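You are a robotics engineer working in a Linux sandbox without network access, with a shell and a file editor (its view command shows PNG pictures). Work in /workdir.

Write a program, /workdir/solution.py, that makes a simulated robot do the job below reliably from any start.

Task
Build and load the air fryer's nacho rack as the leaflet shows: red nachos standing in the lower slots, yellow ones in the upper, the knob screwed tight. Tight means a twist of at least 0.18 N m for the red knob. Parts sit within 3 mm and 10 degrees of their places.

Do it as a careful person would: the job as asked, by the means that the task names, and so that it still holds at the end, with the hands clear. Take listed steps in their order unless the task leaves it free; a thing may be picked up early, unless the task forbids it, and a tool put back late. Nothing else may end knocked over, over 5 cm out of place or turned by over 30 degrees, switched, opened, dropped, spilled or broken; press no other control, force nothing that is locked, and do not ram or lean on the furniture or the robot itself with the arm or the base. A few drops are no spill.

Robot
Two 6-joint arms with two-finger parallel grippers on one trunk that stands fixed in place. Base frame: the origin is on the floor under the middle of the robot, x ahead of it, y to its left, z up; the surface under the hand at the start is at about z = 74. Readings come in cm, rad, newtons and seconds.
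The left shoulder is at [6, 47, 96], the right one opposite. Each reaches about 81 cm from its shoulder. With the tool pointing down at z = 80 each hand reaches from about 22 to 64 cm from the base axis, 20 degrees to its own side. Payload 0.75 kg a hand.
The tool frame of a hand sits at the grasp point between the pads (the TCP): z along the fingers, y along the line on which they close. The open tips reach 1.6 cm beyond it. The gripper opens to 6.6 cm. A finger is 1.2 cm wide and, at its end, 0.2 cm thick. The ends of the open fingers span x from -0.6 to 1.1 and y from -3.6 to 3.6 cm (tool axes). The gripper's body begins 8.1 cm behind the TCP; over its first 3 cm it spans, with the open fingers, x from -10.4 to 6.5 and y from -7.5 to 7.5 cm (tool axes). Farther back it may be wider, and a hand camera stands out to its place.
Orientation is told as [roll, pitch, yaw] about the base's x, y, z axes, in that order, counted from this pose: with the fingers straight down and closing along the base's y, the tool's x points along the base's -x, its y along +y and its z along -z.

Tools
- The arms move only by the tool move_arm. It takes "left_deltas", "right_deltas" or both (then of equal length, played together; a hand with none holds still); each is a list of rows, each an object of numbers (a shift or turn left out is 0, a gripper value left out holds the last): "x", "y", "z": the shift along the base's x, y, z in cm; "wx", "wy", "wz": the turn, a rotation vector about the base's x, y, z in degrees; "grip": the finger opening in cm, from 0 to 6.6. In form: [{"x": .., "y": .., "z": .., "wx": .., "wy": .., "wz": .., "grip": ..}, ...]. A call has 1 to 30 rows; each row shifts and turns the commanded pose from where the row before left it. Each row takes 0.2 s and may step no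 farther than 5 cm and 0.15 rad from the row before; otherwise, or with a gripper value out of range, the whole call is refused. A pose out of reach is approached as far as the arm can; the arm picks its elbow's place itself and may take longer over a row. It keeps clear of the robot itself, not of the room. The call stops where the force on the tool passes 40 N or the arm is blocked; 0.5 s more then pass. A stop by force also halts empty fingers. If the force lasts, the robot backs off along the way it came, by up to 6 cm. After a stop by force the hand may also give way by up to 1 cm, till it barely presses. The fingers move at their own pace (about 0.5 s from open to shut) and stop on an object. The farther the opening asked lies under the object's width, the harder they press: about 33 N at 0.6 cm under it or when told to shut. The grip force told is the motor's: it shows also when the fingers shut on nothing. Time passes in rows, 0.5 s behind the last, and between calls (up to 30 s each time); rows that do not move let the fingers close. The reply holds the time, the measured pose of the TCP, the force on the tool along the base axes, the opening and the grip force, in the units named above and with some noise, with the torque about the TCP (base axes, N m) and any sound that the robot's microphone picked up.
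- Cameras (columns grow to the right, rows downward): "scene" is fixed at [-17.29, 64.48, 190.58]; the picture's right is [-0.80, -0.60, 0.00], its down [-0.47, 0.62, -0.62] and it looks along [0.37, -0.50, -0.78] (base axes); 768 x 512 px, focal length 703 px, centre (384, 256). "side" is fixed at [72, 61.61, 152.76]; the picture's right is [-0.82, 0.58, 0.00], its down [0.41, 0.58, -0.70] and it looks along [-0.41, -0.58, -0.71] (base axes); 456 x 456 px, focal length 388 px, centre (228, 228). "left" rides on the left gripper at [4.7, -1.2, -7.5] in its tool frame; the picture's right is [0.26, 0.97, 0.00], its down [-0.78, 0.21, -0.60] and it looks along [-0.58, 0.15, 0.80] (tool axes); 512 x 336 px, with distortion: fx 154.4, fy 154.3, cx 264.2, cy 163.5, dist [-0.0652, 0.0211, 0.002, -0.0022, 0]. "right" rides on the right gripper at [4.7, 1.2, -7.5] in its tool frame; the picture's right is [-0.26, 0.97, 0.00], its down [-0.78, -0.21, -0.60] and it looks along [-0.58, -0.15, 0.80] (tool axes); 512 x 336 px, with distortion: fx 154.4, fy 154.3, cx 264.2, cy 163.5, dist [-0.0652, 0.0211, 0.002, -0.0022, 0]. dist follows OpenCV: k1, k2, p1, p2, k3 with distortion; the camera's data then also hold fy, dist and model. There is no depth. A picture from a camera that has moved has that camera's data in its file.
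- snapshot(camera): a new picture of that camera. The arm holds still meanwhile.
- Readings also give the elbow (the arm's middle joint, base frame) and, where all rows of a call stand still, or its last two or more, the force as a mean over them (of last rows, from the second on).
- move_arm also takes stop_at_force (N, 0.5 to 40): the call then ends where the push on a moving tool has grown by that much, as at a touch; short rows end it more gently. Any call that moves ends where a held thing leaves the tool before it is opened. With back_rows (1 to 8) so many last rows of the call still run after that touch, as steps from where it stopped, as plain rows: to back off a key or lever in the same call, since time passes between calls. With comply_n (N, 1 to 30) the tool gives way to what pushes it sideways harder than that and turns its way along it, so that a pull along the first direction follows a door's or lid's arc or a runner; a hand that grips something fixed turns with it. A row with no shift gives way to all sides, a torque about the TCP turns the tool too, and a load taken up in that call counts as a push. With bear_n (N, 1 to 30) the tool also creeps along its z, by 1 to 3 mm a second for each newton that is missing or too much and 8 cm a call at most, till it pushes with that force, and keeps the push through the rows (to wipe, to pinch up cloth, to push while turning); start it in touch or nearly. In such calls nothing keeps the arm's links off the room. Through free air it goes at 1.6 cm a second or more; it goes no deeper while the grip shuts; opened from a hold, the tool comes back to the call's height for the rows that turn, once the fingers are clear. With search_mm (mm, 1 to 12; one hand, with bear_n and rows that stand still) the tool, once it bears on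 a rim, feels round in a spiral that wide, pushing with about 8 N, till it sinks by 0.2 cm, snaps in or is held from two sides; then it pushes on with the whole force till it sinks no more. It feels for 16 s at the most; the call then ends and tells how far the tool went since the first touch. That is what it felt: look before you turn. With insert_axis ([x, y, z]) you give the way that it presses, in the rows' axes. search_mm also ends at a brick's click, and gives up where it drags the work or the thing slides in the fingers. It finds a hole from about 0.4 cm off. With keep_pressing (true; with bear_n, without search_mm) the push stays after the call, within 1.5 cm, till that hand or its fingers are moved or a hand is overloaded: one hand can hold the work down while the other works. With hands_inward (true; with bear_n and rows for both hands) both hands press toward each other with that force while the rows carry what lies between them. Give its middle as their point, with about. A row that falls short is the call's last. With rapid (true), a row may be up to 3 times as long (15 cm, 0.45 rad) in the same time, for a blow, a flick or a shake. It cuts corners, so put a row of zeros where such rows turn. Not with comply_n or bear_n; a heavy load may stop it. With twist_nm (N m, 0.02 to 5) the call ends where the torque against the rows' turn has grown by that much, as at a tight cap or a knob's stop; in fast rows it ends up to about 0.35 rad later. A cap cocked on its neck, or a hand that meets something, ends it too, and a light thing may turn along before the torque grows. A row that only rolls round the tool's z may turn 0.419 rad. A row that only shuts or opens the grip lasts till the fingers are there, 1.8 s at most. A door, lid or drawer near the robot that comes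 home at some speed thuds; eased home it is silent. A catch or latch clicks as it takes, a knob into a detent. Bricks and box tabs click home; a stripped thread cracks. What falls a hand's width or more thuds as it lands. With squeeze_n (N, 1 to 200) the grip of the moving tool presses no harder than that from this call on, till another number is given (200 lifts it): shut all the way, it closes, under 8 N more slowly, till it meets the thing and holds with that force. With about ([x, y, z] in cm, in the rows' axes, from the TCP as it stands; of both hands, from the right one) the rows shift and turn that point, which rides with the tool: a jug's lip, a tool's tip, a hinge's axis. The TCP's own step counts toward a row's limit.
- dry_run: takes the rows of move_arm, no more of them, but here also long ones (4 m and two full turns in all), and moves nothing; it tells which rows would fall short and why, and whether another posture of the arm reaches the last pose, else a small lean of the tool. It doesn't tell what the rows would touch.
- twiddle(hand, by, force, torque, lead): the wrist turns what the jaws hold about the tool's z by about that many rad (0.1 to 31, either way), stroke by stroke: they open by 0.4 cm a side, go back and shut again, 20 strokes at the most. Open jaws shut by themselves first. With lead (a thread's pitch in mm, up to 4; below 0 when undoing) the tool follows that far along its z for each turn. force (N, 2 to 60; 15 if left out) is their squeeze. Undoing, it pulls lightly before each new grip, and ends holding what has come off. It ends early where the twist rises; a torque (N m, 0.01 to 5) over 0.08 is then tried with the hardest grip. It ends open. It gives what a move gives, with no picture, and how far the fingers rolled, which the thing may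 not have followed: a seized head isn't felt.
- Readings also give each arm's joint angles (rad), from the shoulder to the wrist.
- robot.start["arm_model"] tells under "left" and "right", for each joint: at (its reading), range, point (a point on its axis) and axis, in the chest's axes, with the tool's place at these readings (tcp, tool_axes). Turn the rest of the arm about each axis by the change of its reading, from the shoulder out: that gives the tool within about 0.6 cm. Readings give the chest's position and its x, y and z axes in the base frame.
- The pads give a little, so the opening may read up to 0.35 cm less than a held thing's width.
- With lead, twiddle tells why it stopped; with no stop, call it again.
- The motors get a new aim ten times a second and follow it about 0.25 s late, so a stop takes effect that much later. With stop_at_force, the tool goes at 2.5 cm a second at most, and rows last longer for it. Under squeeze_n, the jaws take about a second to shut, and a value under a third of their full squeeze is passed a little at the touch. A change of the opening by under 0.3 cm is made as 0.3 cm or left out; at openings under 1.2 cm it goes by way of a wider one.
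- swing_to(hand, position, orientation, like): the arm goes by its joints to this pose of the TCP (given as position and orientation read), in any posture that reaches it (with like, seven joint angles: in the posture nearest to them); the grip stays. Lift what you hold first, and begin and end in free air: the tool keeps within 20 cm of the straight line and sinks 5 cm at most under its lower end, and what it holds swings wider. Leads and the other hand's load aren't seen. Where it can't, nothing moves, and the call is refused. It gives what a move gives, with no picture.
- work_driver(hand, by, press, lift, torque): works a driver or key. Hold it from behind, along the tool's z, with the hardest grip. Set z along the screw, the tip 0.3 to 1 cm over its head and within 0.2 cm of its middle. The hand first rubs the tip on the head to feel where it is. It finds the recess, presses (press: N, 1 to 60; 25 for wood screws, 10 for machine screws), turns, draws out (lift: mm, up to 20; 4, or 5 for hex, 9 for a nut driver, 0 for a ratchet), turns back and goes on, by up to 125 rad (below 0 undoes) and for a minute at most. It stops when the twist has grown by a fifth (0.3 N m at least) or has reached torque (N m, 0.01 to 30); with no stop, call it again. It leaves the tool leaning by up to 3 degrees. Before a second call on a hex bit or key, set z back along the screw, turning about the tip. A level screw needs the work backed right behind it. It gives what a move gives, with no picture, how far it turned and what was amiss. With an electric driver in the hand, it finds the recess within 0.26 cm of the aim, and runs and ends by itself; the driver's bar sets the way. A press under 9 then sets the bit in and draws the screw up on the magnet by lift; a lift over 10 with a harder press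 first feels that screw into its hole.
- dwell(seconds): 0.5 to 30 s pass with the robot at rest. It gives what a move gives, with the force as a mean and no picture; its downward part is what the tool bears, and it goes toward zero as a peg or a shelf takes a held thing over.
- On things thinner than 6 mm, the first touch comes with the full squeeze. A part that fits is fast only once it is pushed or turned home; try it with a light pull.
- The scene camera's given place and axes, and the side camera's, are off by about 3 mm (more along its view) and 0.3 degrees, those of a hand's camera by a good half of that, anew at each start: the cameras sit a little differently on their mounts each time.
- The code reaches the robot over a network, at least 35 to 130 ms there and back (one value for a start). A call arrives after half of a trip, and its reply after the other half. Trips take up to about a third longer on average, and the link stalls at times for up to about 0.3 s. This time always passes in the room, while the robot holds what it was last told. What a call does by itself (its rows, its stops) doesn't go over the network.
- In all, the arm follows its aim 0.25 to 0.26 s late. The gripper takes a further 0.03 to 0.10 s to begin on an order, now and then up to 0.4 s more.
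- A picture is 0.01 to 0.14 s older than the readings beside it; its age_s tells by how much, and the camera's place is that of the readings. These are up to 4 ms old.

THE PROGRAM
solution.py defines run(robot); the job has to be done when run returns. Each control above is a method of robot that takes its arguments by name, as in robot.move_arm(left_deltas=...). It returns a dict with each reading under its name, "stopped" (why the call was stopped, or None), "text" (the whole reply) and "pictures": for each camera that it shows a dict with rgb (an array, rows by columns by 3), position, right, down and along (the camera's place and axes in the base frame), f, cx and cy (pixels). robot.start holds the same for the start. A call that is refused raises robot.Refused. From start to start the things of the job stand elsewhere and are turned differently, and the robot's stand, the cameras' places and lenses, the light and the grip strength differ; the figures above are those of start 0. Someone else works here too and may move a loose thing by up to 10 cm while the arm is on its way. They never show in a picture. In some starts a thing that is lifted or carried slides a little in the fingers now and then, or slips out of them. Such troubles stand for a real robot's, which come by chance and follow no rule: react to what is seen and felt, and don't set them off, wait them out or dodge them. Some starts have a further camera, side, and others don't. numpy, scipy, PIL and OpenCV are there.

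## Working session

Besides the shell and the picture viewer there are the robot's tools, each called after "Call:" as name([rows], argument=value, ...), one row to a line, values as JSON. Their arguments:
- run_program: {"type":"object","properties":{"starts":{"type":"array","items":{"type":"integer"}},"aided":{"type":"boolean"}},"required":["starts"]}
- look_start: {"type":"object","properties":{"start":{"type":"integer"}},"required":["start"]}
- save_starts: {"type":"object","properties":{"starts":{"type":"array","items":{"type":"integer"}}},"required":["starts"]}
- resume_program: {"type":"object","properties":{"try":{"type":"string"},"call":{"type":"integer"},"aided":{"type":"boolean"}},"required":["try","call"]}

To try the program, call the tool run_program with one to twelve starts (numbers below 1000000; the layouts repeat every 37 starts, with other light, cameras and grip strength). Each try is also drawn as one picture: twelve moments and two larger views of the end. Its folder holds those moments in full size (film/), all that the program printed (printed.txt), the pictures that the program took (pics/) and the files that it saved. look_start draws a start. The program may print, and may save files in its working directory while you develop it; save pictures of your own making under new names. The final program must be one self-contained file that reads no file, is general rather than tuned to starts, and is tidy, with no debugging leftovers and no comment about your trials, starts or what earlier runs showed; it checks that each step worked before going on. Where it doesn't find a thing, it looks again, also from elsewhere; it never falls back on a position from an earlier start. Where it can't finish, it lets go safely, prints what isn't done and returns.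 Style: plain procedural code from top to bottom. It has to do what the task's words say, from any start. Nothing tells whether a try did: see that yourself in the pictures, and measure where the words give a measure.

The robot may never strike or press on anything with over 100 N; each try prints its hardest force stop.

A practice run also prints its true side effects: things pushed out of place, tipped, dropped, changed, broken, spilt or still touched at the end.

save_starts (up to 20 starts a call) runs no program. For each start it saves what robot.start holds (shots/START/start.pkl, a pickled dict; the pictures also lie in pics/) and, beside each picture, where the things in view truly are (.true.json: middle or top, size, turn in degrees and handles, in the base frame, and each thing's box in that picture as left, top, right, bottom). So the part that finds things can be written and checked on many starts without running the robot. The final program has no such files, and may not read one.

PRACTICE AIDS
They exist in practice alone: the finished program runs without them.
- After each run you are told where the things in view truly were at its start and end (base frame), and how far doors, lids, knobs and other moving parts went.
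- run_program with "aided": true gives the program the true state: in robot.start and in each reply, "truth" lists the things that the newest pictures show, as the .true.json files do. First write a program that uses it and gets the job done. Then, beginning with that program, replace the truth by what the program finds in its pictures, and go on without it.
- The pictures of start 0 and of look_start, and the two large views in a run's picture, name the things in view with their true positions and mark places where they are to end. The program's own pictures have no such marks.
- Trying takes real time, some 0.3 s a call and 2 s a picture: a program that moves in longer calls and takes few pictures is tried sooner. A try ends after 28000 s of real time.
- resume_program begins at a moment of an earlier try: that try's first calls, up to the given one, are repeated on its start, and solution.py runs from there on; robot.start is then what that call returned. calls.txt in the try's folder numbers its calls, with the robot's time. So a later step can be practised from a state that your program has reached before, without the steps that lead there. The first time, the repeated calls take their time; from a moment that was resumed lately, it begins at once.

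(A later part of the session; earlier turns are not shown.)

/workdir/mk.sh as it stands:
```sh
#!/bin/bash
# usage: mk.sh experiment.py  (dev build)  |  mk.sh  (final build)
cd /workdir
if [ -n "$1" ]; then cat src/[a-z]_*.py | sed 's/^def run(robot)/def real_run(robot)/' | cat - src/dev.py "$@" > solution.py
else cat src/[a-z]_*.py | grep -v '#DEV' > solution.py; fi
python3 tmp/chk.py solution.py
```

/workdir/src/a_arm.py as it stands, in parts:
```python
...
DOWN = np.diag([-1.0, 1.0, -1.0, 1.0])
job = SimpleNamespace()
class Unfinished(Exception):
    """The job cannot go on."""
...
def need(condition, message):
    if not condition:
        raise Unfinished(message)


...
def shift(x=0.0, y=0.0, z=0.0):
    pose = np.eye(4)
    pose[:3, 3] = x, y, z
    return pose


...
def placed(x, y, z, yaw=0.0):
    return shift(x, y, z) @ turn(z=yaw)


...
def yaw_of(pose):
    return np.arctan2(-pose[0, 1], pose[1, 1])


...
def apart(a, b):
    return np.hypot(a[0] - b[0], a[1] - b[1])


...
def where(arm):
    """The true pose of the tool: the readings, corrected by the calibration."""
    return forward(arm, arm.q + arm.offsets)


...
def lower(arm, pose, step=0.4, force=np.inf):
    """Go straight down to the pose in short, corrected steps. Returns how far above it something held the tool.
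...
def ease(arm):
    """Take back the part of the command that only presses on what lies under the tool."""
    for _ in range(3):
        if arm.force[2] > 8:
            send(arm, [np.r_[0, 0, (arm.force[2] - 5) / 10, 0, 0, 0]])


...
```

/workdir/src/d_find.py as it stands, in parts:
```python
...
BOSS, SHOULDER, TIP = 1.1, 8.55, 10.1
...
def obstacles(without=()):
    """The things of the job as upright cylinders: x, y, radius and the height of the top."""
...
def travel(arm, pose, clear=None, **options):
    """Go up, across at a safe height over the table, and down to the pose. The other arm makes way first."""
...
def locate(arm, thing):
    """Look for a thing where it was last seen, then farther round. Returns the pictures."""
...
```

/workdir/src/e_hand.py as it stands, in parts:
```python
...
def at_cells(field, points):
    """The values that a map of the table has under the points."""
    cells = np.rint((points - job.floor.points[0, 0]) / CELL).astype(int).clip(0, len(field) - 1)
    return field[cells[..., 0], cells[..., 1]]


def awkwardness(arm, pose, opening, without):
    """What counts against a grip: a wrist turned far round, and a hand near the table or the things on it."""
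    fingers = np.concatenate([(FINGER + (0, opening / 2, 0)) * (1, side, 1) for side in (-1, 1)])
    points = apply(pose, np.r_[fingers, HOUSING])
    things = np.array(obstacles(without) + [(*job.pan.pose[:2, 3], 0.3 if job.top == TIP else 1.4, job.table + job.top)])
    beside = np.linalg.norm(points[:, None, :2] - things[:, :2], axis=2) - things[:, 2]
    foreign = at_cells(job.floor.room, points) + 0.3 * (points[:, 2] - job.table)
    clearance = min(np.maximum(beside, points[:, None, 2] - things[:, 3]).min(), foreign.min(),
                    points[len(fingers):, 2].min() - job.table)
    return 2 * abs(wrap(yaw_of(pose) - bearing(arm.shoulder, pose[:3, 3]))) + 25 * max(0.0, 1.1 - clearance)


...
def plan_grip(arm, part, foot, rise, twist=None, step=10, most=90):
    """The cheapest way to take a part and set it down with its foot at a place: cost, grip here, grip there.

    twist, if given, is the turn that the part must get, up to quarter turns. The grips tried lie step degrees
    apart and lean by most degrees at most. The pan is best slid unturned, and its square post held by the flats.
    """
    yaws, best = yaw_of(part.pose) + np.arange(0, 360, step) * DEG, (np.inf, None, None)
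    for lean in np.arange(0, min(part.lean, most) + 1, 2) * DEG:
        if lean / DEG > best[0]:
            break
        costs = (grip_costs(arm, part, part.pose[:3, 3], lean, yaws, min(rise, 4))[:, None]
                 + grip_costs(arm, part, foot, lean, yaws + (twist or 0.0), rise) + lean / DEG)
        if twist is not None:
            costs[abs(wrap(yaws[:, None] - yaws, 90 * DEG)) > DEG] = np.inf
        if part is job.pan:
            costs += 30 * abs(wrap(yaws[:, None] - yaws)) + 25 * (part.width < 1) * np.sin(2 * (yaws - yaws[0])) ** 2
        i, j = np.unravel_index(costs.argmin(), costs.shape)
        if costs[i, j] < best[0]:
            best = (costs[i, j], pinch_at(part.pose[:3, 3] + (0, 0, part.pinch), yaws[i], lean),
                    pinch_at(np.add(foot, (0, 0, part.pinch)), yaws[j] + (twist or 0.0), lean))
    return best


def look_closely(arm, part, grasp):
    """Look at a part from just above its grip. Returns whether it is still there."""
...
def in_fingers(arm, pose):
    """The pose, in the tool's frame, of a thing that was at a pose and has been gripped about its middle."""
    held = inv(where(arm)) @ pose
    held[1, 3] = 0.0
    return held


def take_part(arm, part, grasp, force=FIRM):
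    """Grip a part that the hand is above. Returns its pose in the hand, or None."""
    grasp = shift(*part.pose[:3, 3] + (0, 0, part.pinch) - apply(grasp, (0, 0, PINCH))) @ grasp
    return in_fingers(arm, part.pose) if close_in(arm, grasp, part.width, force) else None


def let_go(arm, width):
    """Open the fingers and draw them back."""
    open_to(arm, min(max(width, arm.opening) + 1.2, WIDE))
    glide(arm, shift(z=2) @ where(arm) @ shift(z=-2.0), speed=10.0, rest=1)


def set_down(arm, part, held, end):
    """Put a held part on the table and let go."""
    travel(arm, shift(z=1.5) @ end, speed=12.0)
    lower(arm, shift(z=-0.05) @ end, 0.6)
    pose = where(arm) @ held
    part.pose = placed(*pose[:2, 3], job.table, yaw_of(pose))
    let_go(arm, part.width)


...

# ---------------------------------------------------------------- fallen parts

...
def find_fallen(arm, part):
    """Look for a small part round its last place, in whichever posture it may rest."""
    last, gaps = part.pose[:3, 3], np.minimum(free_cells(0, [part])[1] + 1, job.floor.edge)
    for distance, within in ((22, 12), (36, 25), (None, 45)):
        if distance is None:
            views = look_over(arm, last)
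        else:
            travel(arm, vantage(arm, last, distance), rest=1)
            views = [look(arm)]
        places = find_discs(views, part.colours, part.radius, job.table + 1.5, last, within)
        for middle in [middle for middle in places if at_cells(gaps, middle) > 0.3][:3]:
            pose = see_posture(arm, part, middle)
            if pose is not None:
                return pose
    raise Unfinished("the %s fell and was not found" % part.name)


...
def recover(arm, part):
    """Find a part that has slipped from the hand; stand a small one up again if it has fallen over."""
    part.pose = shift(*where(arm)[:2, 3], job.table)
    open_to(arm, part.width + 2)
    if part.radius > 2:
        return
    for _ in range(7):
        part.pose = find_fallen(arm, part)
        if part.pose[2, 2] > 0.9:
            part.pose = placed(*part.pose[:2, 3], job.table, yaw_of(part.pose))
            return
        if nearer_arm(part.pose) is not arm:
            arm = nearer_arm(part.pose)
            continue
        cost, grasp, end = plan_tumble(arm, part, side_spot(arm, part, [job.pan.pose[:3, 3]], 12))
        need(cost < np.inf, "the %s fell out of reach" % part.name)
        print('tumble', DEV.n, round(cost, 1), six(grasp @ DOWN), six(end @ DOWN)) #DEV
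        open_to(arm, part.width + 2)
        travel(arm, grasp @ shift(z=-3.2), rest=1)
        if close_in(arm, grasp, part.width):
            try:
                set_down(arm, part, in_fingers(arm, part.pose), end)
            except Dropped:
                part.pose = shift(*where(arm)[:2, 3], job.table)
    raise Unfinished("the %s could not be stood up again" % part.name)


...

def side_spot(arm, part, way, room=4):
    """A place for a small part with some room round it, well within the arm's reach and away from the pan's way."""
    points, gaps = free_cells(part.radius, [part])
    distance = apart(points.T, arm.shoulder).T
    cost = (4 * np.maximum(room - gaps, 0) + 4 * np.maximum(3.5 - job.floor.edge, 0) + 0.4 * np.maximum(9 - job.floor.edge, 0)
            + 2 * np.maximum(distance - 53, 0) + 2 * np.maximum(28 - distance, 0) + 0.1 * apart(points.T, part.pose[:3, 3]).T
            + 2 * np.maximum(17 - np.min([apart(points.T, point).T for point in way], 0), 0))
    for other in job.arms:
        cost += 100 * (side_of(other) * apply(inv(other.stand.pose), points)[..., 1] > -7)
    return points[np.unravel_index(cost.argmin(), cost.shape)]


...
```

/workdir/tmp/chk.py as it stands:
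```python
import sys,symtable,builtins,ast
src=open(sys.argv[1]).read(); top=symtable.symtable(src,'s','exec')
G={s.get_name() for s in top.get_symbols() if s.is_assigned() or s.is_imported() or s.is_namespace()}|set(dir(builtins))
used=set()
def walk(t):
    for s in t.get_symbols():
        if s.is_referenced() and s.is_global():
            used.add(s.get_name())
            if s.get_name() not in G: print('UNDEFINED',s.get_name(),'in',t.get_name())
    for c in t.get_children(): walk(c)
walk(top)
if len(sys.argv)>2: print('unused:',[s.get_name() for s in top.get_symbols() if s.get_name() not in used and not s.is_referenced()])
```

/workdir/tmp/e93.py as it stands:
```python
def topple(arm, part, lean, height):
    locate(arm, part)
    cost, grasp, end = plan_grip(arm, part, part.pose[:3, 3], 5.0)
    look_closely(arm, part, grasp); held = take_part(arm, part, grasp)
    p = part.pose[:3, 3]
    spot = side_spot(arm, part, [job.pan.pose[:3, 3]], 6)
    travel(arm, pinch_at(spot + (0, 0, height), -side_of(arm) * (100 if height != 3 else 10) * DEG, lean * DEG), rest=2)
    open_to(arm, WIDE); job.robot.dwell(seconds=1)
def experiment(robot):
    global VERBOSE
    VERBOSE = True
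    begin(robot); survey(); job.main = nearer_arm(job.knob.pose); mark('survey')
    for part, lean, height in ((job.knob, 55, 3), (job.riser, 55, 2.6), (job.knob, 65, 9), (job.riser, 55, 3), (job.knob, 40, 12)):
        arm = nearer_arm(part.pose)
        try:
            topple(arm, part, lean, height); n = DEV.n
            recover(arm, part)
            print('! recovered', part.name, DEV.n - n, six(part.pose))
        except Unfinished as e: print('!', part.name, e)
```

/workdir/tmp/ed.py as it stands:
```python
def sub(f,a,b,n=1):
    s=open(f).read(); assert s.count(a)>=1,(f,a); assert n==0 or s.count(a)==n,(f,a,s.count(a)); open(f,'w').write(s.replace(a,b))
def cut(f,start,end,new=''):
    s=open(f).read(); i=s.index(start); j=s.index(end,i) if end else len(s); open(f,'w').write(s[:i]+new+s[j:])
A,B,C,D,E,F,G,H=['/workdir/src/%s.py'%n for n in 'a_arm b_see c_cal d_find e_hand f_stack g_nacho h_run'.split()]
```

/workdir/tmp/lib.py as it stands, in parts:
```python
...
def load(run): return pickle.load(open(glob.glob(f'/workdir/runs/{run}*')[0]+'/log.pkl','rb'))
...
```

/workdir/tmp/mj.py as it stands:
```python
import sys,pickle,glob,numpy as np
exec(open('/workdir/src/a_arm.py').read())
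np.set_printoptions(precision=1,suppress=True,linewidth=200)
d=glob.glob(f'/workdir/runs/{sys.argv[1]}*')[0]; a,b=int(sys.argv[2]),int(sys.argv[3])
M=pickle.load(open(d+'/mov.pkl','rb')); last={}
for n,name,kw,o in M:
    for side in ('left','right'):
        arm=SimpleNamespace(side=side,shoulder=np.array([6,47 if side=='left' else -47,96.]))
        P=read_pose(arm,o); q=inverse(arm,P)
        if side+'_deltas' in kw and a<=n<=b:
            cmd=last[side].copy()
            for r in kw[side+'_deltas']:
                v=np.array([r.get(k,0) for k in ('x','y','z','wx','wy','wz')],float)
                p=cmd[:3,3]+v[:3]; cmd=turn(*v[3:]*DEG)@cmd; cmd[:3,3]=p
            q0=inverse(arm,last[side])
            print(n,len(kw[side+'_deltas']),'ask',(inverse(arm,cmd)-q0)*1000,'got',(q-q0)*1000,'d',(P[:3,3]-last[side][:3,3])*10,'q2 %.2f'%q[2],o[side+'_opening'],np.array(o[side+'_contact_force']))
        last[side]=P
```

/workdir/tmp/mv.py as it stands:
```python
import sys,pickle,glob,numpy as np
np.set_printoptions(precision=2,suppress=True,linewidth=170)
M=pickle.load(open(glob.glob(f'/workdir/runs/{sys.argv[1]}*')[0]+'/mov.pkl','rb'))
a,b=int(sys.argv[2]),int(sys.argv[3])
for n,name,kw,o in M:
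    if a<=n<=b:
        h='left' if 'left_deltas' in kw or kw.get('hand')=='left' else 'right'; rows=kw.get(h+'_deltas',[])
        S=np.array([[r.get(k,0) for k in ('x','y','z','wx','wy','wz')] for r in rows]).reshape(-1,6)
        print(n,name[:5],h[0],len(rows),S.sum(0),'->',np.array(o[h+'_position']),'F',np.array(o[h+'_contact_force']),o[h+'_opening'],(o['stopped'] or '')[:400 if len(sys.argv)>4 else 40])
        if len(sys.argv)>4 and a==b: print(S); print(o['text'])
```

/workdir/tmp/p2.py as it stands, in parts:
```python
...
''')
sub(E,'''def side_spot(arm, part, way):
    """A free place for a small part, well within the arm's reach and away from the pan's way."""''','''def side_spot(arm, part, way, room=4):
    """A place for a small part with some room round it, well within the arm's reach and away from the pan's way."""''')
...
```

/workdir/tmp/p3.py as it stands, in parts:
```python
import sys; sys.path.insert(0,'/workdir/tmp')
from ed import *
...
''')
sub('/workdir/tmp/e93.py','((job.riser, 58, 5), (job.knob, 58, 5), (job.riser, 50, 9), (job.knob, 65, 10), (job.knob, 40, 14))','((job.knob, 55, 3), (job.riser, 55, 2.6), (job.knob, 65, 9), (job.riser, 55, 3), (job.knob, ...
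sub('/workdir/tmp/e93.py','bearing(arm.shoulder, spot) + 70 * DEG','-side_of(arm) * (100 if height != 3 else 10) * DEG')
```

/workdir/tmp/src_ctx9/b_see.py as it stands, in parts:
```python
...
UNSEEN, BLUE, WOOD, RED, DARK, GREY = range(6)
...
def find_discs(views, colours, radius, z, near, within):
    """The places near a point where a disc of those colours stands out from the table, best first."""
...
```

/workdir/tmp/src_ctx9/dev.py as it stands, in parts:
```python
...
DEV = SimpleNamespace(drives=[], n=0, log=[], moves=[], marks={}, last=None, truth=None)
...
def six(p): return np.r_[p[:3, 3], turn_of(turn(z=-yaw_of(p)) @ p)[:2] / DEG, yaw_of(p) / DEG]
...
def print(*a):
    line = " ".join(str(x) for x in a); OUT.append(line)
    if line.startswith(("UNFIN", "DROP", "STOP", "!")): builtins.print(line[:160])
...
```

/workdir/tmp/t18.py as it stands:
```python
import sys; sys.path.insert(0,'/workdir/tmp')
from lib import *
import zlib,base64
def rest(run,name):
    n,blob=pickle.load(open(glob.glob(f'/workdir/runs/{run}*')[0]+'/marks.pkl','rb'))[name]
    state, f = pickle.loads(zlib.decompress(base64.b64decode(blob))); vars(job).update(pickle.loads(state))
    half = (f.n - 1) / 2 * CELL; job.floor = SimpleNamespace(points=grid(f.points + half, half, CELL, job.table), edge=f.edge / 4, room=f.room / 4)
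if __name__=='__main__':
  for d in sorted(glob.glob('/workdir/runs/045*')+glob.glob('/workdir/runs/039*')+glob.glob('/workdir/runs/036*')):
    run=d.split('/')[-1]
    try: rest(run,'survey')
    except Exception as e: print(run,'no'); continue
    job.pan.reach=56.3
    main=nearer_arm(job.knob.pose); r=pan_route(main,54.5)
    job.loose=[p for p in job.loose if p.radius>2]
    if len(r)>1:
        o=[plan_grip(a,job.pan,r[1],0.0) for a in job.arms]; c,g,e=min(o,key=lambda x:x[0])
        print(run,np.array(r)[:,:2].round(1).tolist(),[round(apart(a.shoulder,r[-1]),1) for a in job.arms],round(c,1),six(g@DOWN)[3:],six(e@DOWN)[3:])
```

View /workdir/runs/047_start3/film.png

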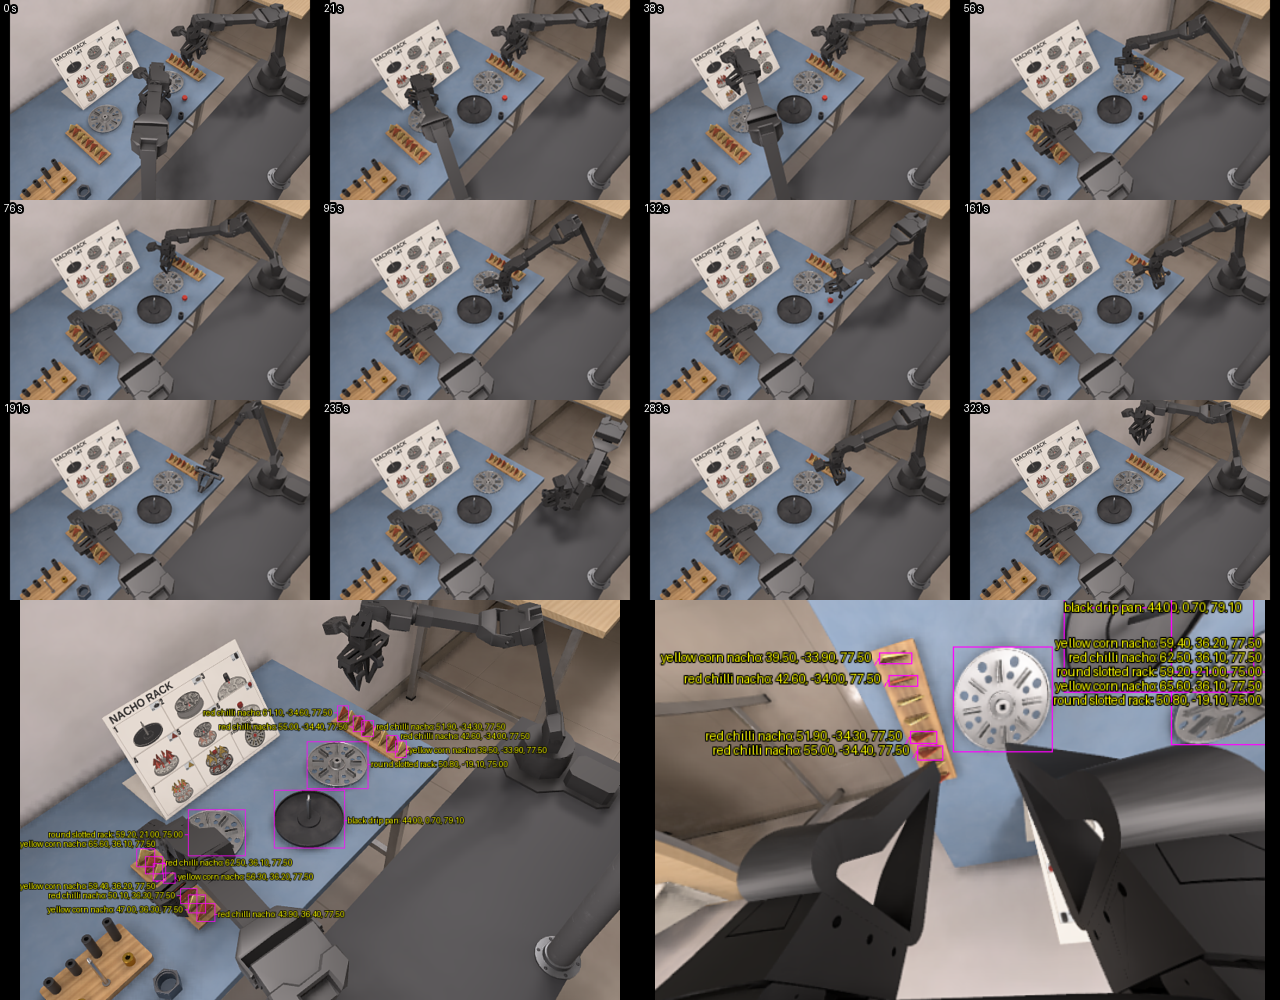

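```bash
cd /workdir && python3 - <<'E'
import pickle,numpy as np
M=pickle.load(open('runs/047_start3/mov.pkl','rb'))
for n,name,kw,o in M:
    if n in (77,78,79,80): print(n,np.degrees(o['right_joint angles']).round(0),o['right_position'],o['right_orientation'],o['right_elbow'], [l for l in o['text'].split('\n') if not l.startswith(('left','right','chest','clock'))])
st=pickle.load(open('shots/3/start.pkl','rb')); print(np.degrees(st['arm_model']['right']['range']).round(0))
E
python3 tmp/mj.py 047_start3 77 80
```

```text
77 [ 52.  22.   0.  91.  -3.  76. -18.] [31.86, -15.0, 90.42] [0.002, 0.167, 1.255] [16.09, -33.79, 121.7] []
78 [ 69.  32.   0. 102. -41.  66. -47.] [31.23, -15.14, 81.74] [-0.014, 0.684, 2.44] [13.59, -27.3, 118.1] []
79 [ 69.  32.   0. 102. -41.  66. -47.] [31.19, -15.14, 81.69] [-0.014, 0.684, 2.442] [13.59, -27.3, 118.1] []
80 [ 69.  33.   0. 102. -41.  66. -47.] [31.17, -15.17, 81.67] [-0.012, 0.684, 2.441] [13.59, -27.3, 118.1] []
[[-175.  175.]
 [-104.   70.]
 [   0.    0.]
 [   2.  178.]
 [-175.  175.]
 [-105.  126.]
 [-175.  175.]]
77 30 ask [ -241.2  -274.7  -250.1   747.7   439.6 -2620.6] got [ -246.2  -261.1  -266.    763.5   458.  -2619.5] d [ -3.3  -4.  143.4] q2 1.39 2.58 [ -8.7 -11.7  -2.2]
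78 24 ask [ 290.7  279.1  178.7 -693.3 -236.4 -423.2] got [ 284.4  189.4  184.7 -662.  -175.5 -504.6] d [ -6.3  -1.4 -86.8] q2 1.58 2.58 [0.7 3.7 5.1]
79 1 ask [  2.8   9.2  20.1 -11.2 -23.8  19. ] got [ 1.1  0.2  1.9 -1.  -2.   0.9] d [-0.4  0.  -0.5] q2 1.58 2.58 [1.1 2.8 4.5]
80 1 ask [  1.8   9.9   6.5 -10.5 -22.7  18.9] got [-0.2  0.8 -0.7  1.8  1.7 -0. ] d [-0.2 -0.3 -0.2] q2 1.58 2.58 [1.2 3.1 4.4]
```

```bash
cd /workdir && cat > solution.py <<'E'
def run(robot):
    print(robot.dry_run(right_deltas=[{"z": -2}, {"z": -2}])["text"])
    for x in (2, 4, 6, 10):
        print(x, robot.dry_run(right_deltas=[{"x": x, "z": 2}, {"z": -7}])["text"])
E
```

```text
(no output)
```

Call:
resume_program(try="047_start3", call=80, aided=true)

```text
start 3: the program ran to its end; ended at 153 s after 5 calls; force stops 0; side effects: nr knob is still touched; picture: runs/048_start3/film.png
truly, at the start (base frame, cm): black drip pan middle [44.0, 0.7, 79.1], turned -90.0 degrees; round slotted rack middle [59.2, 21.0, 75.0], turned 100.0 degrees; round slotted rack middle [50.8, -19.1, 75.0], turned 85.0 degrees; black riser middle [30.7, -4.2, 75.8], turned -123.0 degrees; red chilli nacho middle [43.9, 36.4, 77.5], turned -91.0 degrees; red chilli nacho middle [50.1, 36.3, 77.5], turned -91.0 degrees; red chilli nacho middle [53.2, 36.2, 77.5], turned -91.0 degrees; red chilli nacho middle [62.5, 36.1, 77.5], turned -91.0 degrees; red chilli nacho middle [42.6, -34.0, 77.5], turned -92.0 degrees; red chilli nacho middle [51.9, -34.3, 77.5], turned -92.0 degrees; red chilli nacho middle [55.0, -34.4, 77.5], turned -92.0 degrees; red chilli nacho middle [61.1, -34.6, 77.5], turned -92.0 degrees; yellow corn nacho middle [47.0, 36.3, 77.5], turned -91.0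 degrees; yellow corn nacho middle [56.3, 36.2, 77.5], turned -91.0 degrees; yellow corn nacho middle [59.4, 36.2, 77.5], turned -91.0 degrees; yellow corn nacho middle [65.6, 36.1, 77.5], turned -91.0 degrees
truly, at the end (base frame, cm): black drip pan middle [44.0, 0.7, 79.1], turned -90.0 degrees; round slotted rack middle [59.2, 21.0, 75.0], turned 100.0 degrees; round slotted rack middle [50.8, -19.1, 75.0], turned 85.0 degrees; black riser middle [30.7, -4.2, 75.8], turned -123.0 degrees; red chilli nacho middle [43.9, 36.4, 77.5], turned -91.0 degrees; red chilli nacho middle [50.1, 36.3, 77.5], turned -91.0 degrees; red chilli nacho middle [53.2, 36.2, 77.5], turned -91.0 degrees; red chilli nacho middle [62.5, 36.1, 77.5], turned -91.0 degrees; red chilli nacho middle [42.6, -34.0, 77.5], turned -92.0 degrees; red chilli nacho middle [51.9, -34.3, 77.5], turned -92.0 degrees; red chilli nacho middle [55.0, -34.4, 77.5], turned -92.0 degrees; red chilli nacho middle [61.1, -34.6, 77.5], turned -92.0 degrees; yellow corn nacho middle [47.0, 36.3, 77.5], turned -91.0 degrees; yellow corn nacho middle [56.3, 36.2, 77.5], turned -91.0 degrees; yellow corn nacho middle [59.4, 36.2, 77.5], turned -91.0 degrees; yellow corn nacho middle [65.6, 36.1, 77.5], turned -91.0 degrees
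right hand would fall short: row 1, 2 (row 1: the arm would meet the robot's body; short by 2.0 cm and 0.0 rad; no clear posture reaches the last pose from here; it does with the tool turned by [-0.227, -0.052, -0.122] rad about the base axes)
2 every row is in reach
4 every row is in reach
6 every row is in reach
10 every row is in reach
```

```bash
cd /workdir && cat > tmp/p4.py <<'E'
import sys; sys.path.insert(0,'/workdir/tmp')
from ed import *
sub(E,'''    things = np.array(obstacles(without) + [(*job.pan.pose[:2, 3], 0.3 if job.top == TIP else 1.4, job.table + job.top)])
''','''    post, trunk = (*job.pan.pose[:2, 3], 0.3 if job.top == TIP else 1.4, job.table + job.top), (0, 0, 18.0, 81.5)
    things = np.array(obstacles(without) + [post, trunk])
''')
cut(E,'def set_down','# ---------------------------------------------------------------- fallen','''def set_down(arm, part, held, *ends):
    """Put a held part on the table, at the first of the tool's poses that it gets down to, and let go."""
    for end in ends:
        travel(arm, shift(z=1.5) @ end, speed=12.0)
        if lower(arm, shift(z=-0.05) @ end, 0.6) < 1.0:
            break
    ease(arm)
    pose = where(arm) @ held
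    part.pose = placed(*pose[:2, 3], job.table, yaw_of(pose))
    let_go(arm, part.width)


def carry(arm, part, spot):
    """Move a small part to a free spot on the table."""
    for _ in range(4):
        locate(arm, part)
        cost, grasp, end = plan_grip(arm, part, spot, 5.0)
        need(cost < np.inf, "the %s is out of reach" % part.name)
        print('carry', part.name, arm.side, round(cost, 1), six(grasp @ DOWN), six(end @ DOWN)) #DEV
        held = take_part(arm, part, grasp) if look_closely(arm, part, grasp) else None
        if held is None:
            continue
        try:
            set_down(arm, part, held, end, where(arm))
        except Dropped:
            recover(arm, part)
        if apart(part.pose[:3, 3], spot) < 3:
            return
    raise Unfinished("the %s could not be moved" % part.name)


''')
sub(E,'set_down(arm, part, in_fingers(arm, part.pose), end)','set_down(arm, part, in_fingers(arm, part.pose), end, where(arm))')
sub(E,'find_discs(views, part.colours, part.radius, job.table + 1.5','find_discs(views, part.colours + [GREY], part.radius, job.table + 1.5')
sub(E,'''(np.inf, None, None)
    for yaw, lean in product''','''(np.inf, None, None)
    belly[2] = max(belly[2], job.table + 1.2)
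    for yaw, lean in product''')
sub(E,'''    cost = (4 * np.maximum(room - gaps, 0) + 4 * np.maximum(3.5 - job.floor.edge, 0) + 0.4 * np.maximum(9 - job.floor.edge, 0)
''','''    cost = (4 * np.maximum(4 - gaps, 0) + 40 * np.maximum(3.5 - job.floor.edge, 0) + 0.4 * np.maximum(9 - job.floor.edge, 0)
''')
sub(E,'''def side_spot(arm, part, way, room=4):
    """A place for a small part with some room round it, well within the arm's reach and away from the pan's way."""''','''def side_spot(arm, part, way):
    """A free place for a small part, well within the arm's reach and away from the pan's way."""''')
sub(E,'[job.pan.pose[:3, 3]], 12))','[job.pan.pose[:3, 3]]))')
sub('/workdir/tmp/e93.py','[job.pan.pose[:3, 3]], 6)','[job.pan.pose[:3, 3]])')
E
python3 tmp/p4.py; ./mk.sh tmp/e93.py
```

```text
(no output)
```

Call:
run_program(starts=[3,13,7], aided=true)

```text
start 3: the program ran to its end; ended at 363 s after 200 calls; force stops 0; side effects: nr riser is still touched; picture: runs/049_start3/film.png
truly, at the start (base frame, cm): black drip pan middle [44.0, 0.7, 79.1], turned -90.0 degrees; round slotted rack middle [59.2, 21.0, 75.0], turned 100.0 degrees; round slotted rack middle [50.8, -19.1, 75.0], turned 85.0 degrees; black riser middle [30.7, -4.2, 75.8], turned -123.0 degrees; red chilli nacho middle [43.9, 36.4, 77.5], turned -91.0 degrees; red chilli nacho middle [50.1, 36.3, 77.5], turned -91.0 degrees; red chilli nacho middle [53.2, 36.2, 77.5], turned -91.0 degrees; red chilli nacho middle [62.5, 36.1, 77.5], turned -91.0 degrees; red chilli nacho middle [42.6, -34.0, 77.5], turned -92.0 degrees; red chilli nacho middle [51.9, -34.3, 77.5], turned -92.0 degrees; red chilli nacho middle [55.0, -34.4, 77.5], turned -92.0 degrees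; red chilli nacho middle [61.1, -34.6, 77.5], turned -92.0 degrees; yellow corn nacho middle [47.0, 36.3, 77.5], turned -91.0 degrees; yellow corn nacho middle [56.3, 36.2, 77.5], turned -91.0 degrees; yellow corn nacho middle [59.4, 36.2, 77.5], turned -91.0 degrees; yellow corn nacho middle [65.6, 36.1, 77.5], turned -91.0 degrees
truly, at the end (base frame, cm): black drip pan middle [44.0, 0.7, 79.1], turned -90.0 degrees; round slotted rack middle [59.2, 21.0, 75.0], turned 100.0 degrees; round slotted rack middle [50.8, -19.1, 75.0], turned 85.0 degrees; black riser middle [8.3, 7.0, 15.8], turned -128.0 degrees; red chilli nacho middle [43.9, 36.4, 77.5], turned -91.0 degrees; red chilli nacho middle [50.1, 36.3, 77.5], turned -91.0 degrees; red chilli nacho middle [62.5, 36.1, 77.5], turned -91.0 degrees; red chilli nacho middle [42.6, -34.0, 77.5], turned -92.0 degrees; red chilli nacho middle [51.9, -34.3, 77.5], turned -92.0 degrees; red chilli nacho middle [55.0, -34.4, 77.5], turned -92.0 degrees; red chilli nacho middle [61.1, -34.6, 77.5], turned -92.0 degrees; yellow corn nacho middle [47.0, 36.3, 77.5], turned -91.0 degrees; yellow corn nacho middle [56.3, 36.2, 77.5], turned -91.0 degrees; yellow corn nacho middle [59.4, 36.2, 77.5], turned -91.0 degrees; yellow corn nacho middle [65.6, 36.1, 77.5], turned -91.0 degrees; yellow corn nacho middle [39.5, -33.9, 77.5], turned -92.0 degrees
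! recovered knob 29 [ 36.16 -14.85  74.     0.     0.    -3.04]
STOPPED 106 stopped in row 6 (right hand): the held thing left the tool; the commanded pose is now the measured one 1.1155016181917525
DROPPED 106 2.58 [30.16 -3.78 89.26]
! riser a part slipped out of the fingers
! recovered knob 28 [ 36.8  -15.54  74.     0.     0.    -1.2 ]
! riser the riser was not found
! recovered knob 29 [ 37.03 -14.78  74.     0.     0.    -2.77]

start 13: the program ran to its end; ended at 490 s after 250 calls; force stops 0; side effects: none; picture: runs/049_start13/film.png
truly, at the start (base frame, cm): black drip pan middle [57.0, 7.0, 79.1], turned -90.0 degrees; round slotted rack middle [47.9, 27.4, 75.0], turned -82.0 degrees; round slotted rack middle [54.9, -14.7, 75.0], turned 85.0 degrees; black riser middle [63.8, 21.3, 75.8], turned -77.0 degrees; red chilli nacho middle [41.2, 46.2, 77.5], turned -86.0 degrees; red chilli nacho middle [47.4, 46.6, 77.5], turned -86.0 degrees; red chilli nacho middle [50.5, 46.8, 77.5], turned -86.0 degrees; red chilli nacho middle [59.8, 47.4, 77.5], turned -86.0 degrees; red chilli nacho middle [45.1, -29.6, 77.5], turned -98.0 degrees; red chilli nacho middle [54.3, -30.9, 77.5], turned -98.0 degrees; red chilli nacho middle [57.3, -31.4, 77.5], turned -98.0 degrees; red chilli nacho middle [63.5, -32.2, 77.5], turned -98.0 degrees; yellow corn nacho middle [44.3, 46.4, 77.5], turned -86.0 degrees; yellow corn nacho middle [53.6, 47.0, 77.5], turned -86.0 degrees; yellow corn nacho middle [56.7, 47.2, 77.5], turned -86.0 degrees; yellow corn nacho middle [62.9, 47.6, 77.5], turned -86.0 degrees
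truly, at the end (base frame, cm): black drip pan middle [57.0, 7.0, 79.1], turned -90.0 degrees; round slotted rack middle [47.9, 27.4, 75.0], turned -82.0 degrees; round slotted rack middle [54.9, -14.7, 75.0], turned 85.0 degrees; black riser middle [59.2, 37.0, 75.8], turned -159.0 degrees; red chilli nacho middle [41.2, 46.2, 77.5], turned -86.0 degrees; red chilli nacho middle [47.4, 46.6, 77.5], turned -86.0 degrees; red chilli nacho middle [50.5, 46.8, 77.5], turned -86.0 degrees; red chilli nacho middle [59.8, 47.4, 77.5], turned -86.0 degrees; red chilli nacho middle [45.1, -29.6, 77.5], turned -98.0 degrees; red chilli nacho middle [54.3, -30.9, 77.5], turned -98.0 degrees; red chilli nacho middle [57.3, -31.4, 77.5], turned -98.0 degrees; red chilli nacho middle [63.5, -32.2, 77.5], turned -98.0 degrees; yellow corn nacho middle [44.3, 46.4, 77.5], turned -86.0 degrees; yellow corn nacho middle [53.6, 47.0, 77.5], turned -86.0 degrees; yellow corn nacho middle [56.7, 47.2, 77.5], turned -86.0 degrees; yellow corn nacho middle [62.9, 47.6, 77.5], turned -86.0 degrees
! recovered knob 28 [41.18 14.38 74.    0.    0.    1.22]
! recovered riser 29 [57.69 35.16 74.    0.    0.   -2.47]
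! recovered knob 36 [41.21 14.41 74.    0.    0.    0.97]
! recovered riser 7 [59.2  36.21 74.    0.    0.    1.87]
! recovered knob 26 [41.21 14.24 74.    0.    0.    1.16]

start 7: the program ran to its end; ended at 487 s after 259 calls; force stops 0; side effects: none; picture: runs/049_start7/film.png
truly, at the start (base frame, cm): black drip pan middle [52.0, 2.0, 79.1], turned -90.0 degrees; round slotted rack middle [42.1, 22.0, 75.0], turned -76.0 degrees; round slotted rack middle [44.4, -17.3, 75.0], turned -82.0 degrees; black riser middle [67.4, -13.4, 75.8], turned -149.0 degrees; red chilli nacho middle [34.7, 38.8, 77.5], turned -89.0 degrees; red chilli nacho middle [40.9, 38.9, 77.5], turned -89.0 degrees; red chilli nacho middle [44.0, 39.0, 77.5], turned -89.0 degrees; red chilli nacho middle [53.3, 39.2, 77.5], turned -89.0 degrees; red chilli nacho middle [35.3, -34.0, 77.5], turned -89.0 degrees; red chilli nacho middle [44.6, -33.7, 77.5], turned -89.0 degrees; red chilli nacho middle [47.7, -33.7, 77.5], turned -89.0 degrees; red chilli nacho middle [53.9, -33.5, 77.5], turned -89.0 degrees; yellow corn nacho middle [37.8, 38.8, 77.5], turned -89.0 degrees; yellow corn nacho middle [47.1, 39.0, 77.5], turned -89.0 degrees; yellow corn nacho middle [50.2, 39.1, 77.5], turned -89.0 degrees; yellow corn nacho middle [56.4, 39.2, 77.5], turned -89.0 degrees
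truly, at the end (base frame, cm): black drip pan middle [52.0, 2.0, 79.1], turned -90.0 degrees; round slotted rack middle [42.1, 22.0, 75.0], turned -76.0 degrees; round slotted rack middle [44.4, -17.3, 75.0], turned -82.0 degrees; black riser middle [35.8, -5.1, 75.8], turned -14.0 degrees; red chilli nacho middle [34.7, 38.8, 77.5], turned -89.0 degrees; red chilli nacho middle [40.9, 38.9, 77.5], turned -89.0 degrees; red chilli nacho middle [44.0, 39.0, 77.5], turned -89.0 degrees; red chilli nacho middle [53.3, 39.2, 77.5], turned -89.0 degrees; red chilli nacho middle [35.3, -34.0, 77.5], turned -89.0 degrees; red chilli nacho middle [44.6, -33.7, 77.5], turned -89.0 degrees; red chilli nacho middle [47.7, -33.7, 77.5], turned -89.0 degrees; red chilli nacho middle [53.9, -33.5, 77.5], turned -89.0 degrees; yellow corn nacho middle [37.8, 38.8, 77.5], turned -89.0 degrees; yellow corn nacho middle [47.1, 39.0, 77.5], turned -89.0 degrees; yellow corn nacho middle [50.2, 39.1, 77.5], turned -89.0 degrees; yellow corn nacho middle [56.4, 39.2, 77.5], turned -89.0 degrees
! recovered knob 9 [37.14  5.06 74.    0.    0.   25.72]
! recovered riser 7 [37.09 -6.51 74.    0.    0.   -0.81]
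! recovered knob 52 [35.95  7.95 74.    0.    0.   -2.55]
! recovered riser 31 [35.64 -5.24 74.    0.    0.   22.72]
! recovered knob 32 [36.08  8.46 74.    0.    0.   -7.65]
```

```bash
cd /workdir && python3 tmp/mv.py 049_start3 100 108 | cut -c1-200; python3 tmp/mv.py 049_start3 106 106 v | cut -c1-400; python3 - <<'E'
import sys; sys.path.insert(0,'tmp')
from t18 import *
import json
for d in sorted(glob.glob('/workdir/runs/045*')+glob.glob('/workdir/runs/039*')+glob.glob('/workdir/runs/036*')):
    run=d.split('/')[-1]
    try: rest(run,'survey')
    except Exception as e: continue
    print(run,[(p.name,p.pose[:2,3].round(0),float(at_cells(job.floor.edge,p.pose[:3,3]))) for p in (job.riser,job.knob)])
E
```

```text
100 move_ r 1 [-0.11  0.69  0.1   1.01  0.08 -0.41] -> [30.45 -3.56 77.62] F [ -7.2 -14.1   3.8] 4.62 
101 move_ r 1 [-0.1  -0.58 -0.9  -0.87 -0.08  0.15] -> [30.43 -3.63 77.13] F [1.9 3.5 5.2] 4.62 
102 move_ r 1 [ 0.28  0.31 -0.08  0.31 -0.33 -0.07] -> [30.46 -3.83 76.68] F [-5.2 -9.8  4. ] 4.62 
103 move_ r 1 [-0.2   0.09 -0.   -0.16  0.6  -0.36] -> [30.42 -3.75 76.63] F [ -7.5 -13.7   3.2] 4.62 
104 move_ r 1 [0 0 0 0 0 0] -> [30.33 -3.64 76.57] F [-3.  -5.4  4.7] 2.66 
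105 move_ r 1 [0 0 0 0 0 0] -> [30.34 -3.62 76.57] F [-2.7 -5.5  3.5] 2.58 
106 move_ r 28 [  7.28 -19.44   0.18  49.51 -11.46  40.56] -> [30.42 -3.37 89.24] F [3.6 4.9 1.7] 0.0 stopped in row 6 (right hand): the held 
107 move_ r 9 [  6.07 -11.41   2.21   0.99  -0.9  -12.78] -> [ 36.39 -14.63  90.66] F [11.6 12.7 -1.5] 0.0 
106 move_ r 28 [  7.28 -19.44   0.18  49.51 -11.46  40.56] -> [30.42 -3.37 89.24] F [3.6 4.9 1.7] 0.0 stopped in row 6 (right hand): the held thing left the tool; the commanded pose is now the measured one
[[ 0.34  0.6   3.11  1.98 -1.11  0.01]
 [-0.04 -0.08  2.34 -0.01 -0.01  0.01]
 [-0.06 -0.12  3.55 -0.01 -0.02  0.02]
 [-0.06 -0.12  3.55 -0.01 -0.02  0.01]
 [-0.04 -0.08  2.34 -0.01 -0.01  0.01]
 [-0.02 -0.04  1.12 -0.   -0.    0.  ]
 [ 0.33 -0.95 -0.39  1.47 -0.91  1.45]
 [ 0.38 -1.02 -0.05  2.48 -1.55  2.16]
 [ 0.58 -1.58 -0.07  3.89 -2.2   3.32]
 [ 0.82 -2.2  -0.09  5.48 -2.67  4.55]
 [ 0.52 -1.35 -0.06  3.34 -1.32  2.72]
 [ 0.52 -1.35 -0.06  3.34 -1.32  2.72]
 [ 0.55 -1.47 -0.09  3.49 -0.96  2.88]
 [ 0.55 -1.47 -0.09  3.49 -0.96  2.88]
 [ 0.41 -1.36 -0.11  3.34 -0.23  2.92]
 [ 0.41 -1.36 -0.11  3.34 -0.23  2.92]
 [ 0.62 -2.22 -1.26  5.15  1.57  4.68]
 [ 0.93 -1.4   0.27  4.68 -0.24  3.39]
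 [ 0.36 -1.01 -0.04  2.87  0.39  2.23]
 [ 0.24 -0.68 -0.02  1.96  0.33  1.52]
 [-0.29 -0.14 -1.42 -0.43  0.46 -0.24]
 [-0.04 -0.03 -2.25 -0.1   0.03  0.06]
 [-0.07 -0.04 -3.42 -0.15  0.06  0.11]
 [ 0.38  0.07 -3.23  0.03 -0.6   0.11]
 [-0.03 -0.02 -2.26 -0.07  0.04  0.07]
 [-0.02 -0.01 -1.09 -0.03  0.02  0.04]
 [ 0.    0.    0.    0.    0.    0.  ]
 [ 0.    0.    0.    0.    0.    0.  ]]
clock: 190.9
left_position: [35.16, 41.03, 99.01]
left_orientation: [-0.047, -0.005, 0.035]
left_contact_force: [0.3, 0.1, -0.2]
left_wrist_torque: [0.0, -0.02, 0.03]
left_opening: 6.61
left_finger_force: 0.0
left_joint angles: [0.173, -0.182, 0.0, 2.009, 0.045, 1.3, 0.195]
left_elbow: [6.5, 46.91, 126.6]
right_position: [30.42, -3.37, 89.24]
right_orientation: [0.0, -0.016, 1.028]
right_contact_force: [3.6, 4.9, 1.7]
right_wrist_torque: [-0.27, 0.26, -0.01]
right_opening: 0.0
right_finger_force: 25.8
right_joint angles: [1.061, 0.564, 0.0, 1.312, 0.0, 1.251, 0.031]
right_elbow: [16.29, -28.62, 118.19]
right joints allow a turn about the tool's z of: [2.967, -2.967]
chest position: [-0.01, 0.01, 96.0]
chest axes: [[1.0, 0.0, 0.0], [0.0, 1.0, 0.0], [0.0, 0.0, 1.0]]
heard: thud, thud
stopped in row 6 (right hand): the held thing left the tool; the commanded pose is now the measured one
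036_start0 [('riser', array([ 30., -22.]), 6.25), ('knob', array([ 33., -12.]), 10.0)]
036_start10 [('riser', array([32.,  6.]), 4.25), ('knob', array([33., -3.]), 6.0)]
036_start11 [('riser', array([55., 12.]), 25.0), ('knob', array([ 61., -10.]), 25.0)]
036_start12 [('riser', array([36., -9.]), 7.0), ('knob', array([35., -4.]), 6.25)]
036_start16 [('riser', array([50.,  3.]), 11.5), ('knob', array([44.,  5.]), 5.5)]
036_start2 [('riser', array([ 32., -10.]), 9.0), ('knob', array([ 55., -23.]), 25.0)]
036_start4 [('riser', array([56.,  4.]), 25.0), ('knob', array([ 47., -11.]), 21.5)]
036_start5 [('riser', array([56., 18.]), 25.0), ('knob', array([29.,  7.]), 6.0)]
036_start7 [('riser', array([ 67., -14.]), 25.0), ('knob', array([38., -2.]), 10.0)]
036_start8 [('riser', array([59., 17.]), 25.0), ('knob', array([ 59., -20.]), 25.0)]
036_start9 [('riser', array([60., 17.]), 25.0), ('knob', array([36.,  4.]), 7.5)]
039_start0 [('riser', array([ 30., -22.]), 6.0), ('knob', array([ 33., -12.]), 10.0)]
039_start10 [('riser', array([32.,  6.]), 4.75), ('knob', array([33., -3.]), 5.5)]
039_start13 [('riser', array([64., 21.]), 25.0), ('knob', array([42.,  6.]), 9.5)]
039_start14 [('riser', array([41., -6.]), 7.5), ('knob', array([64., 11.]), 25.0)]
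039_start16 [('riser', array([50.,  3.]), 11.5), ('knob', array([44.,  5.]), 5.5)]
039_start3 [('riser', array([30., -4.]), 2.25), ('knob', array([ 36., -14.]), 7.5)]
045_start11 [('riser', array([55., 12.]), 25.0), ('knob', array([ 61., -10.]), 25.0)]
045_start14 [('riser', array([41., -6.]), 7.0), ('knob', array([64., 11.]), 25.0)]
045_start16 [('riser', array([49.,  3.]), 11.5), ('knob', array([44.,  5.]), 6.25)]
045_start6 [('riser', array([65., 15.]), 25.0), ('knob', array([62., 23.]), 25.0)]
```

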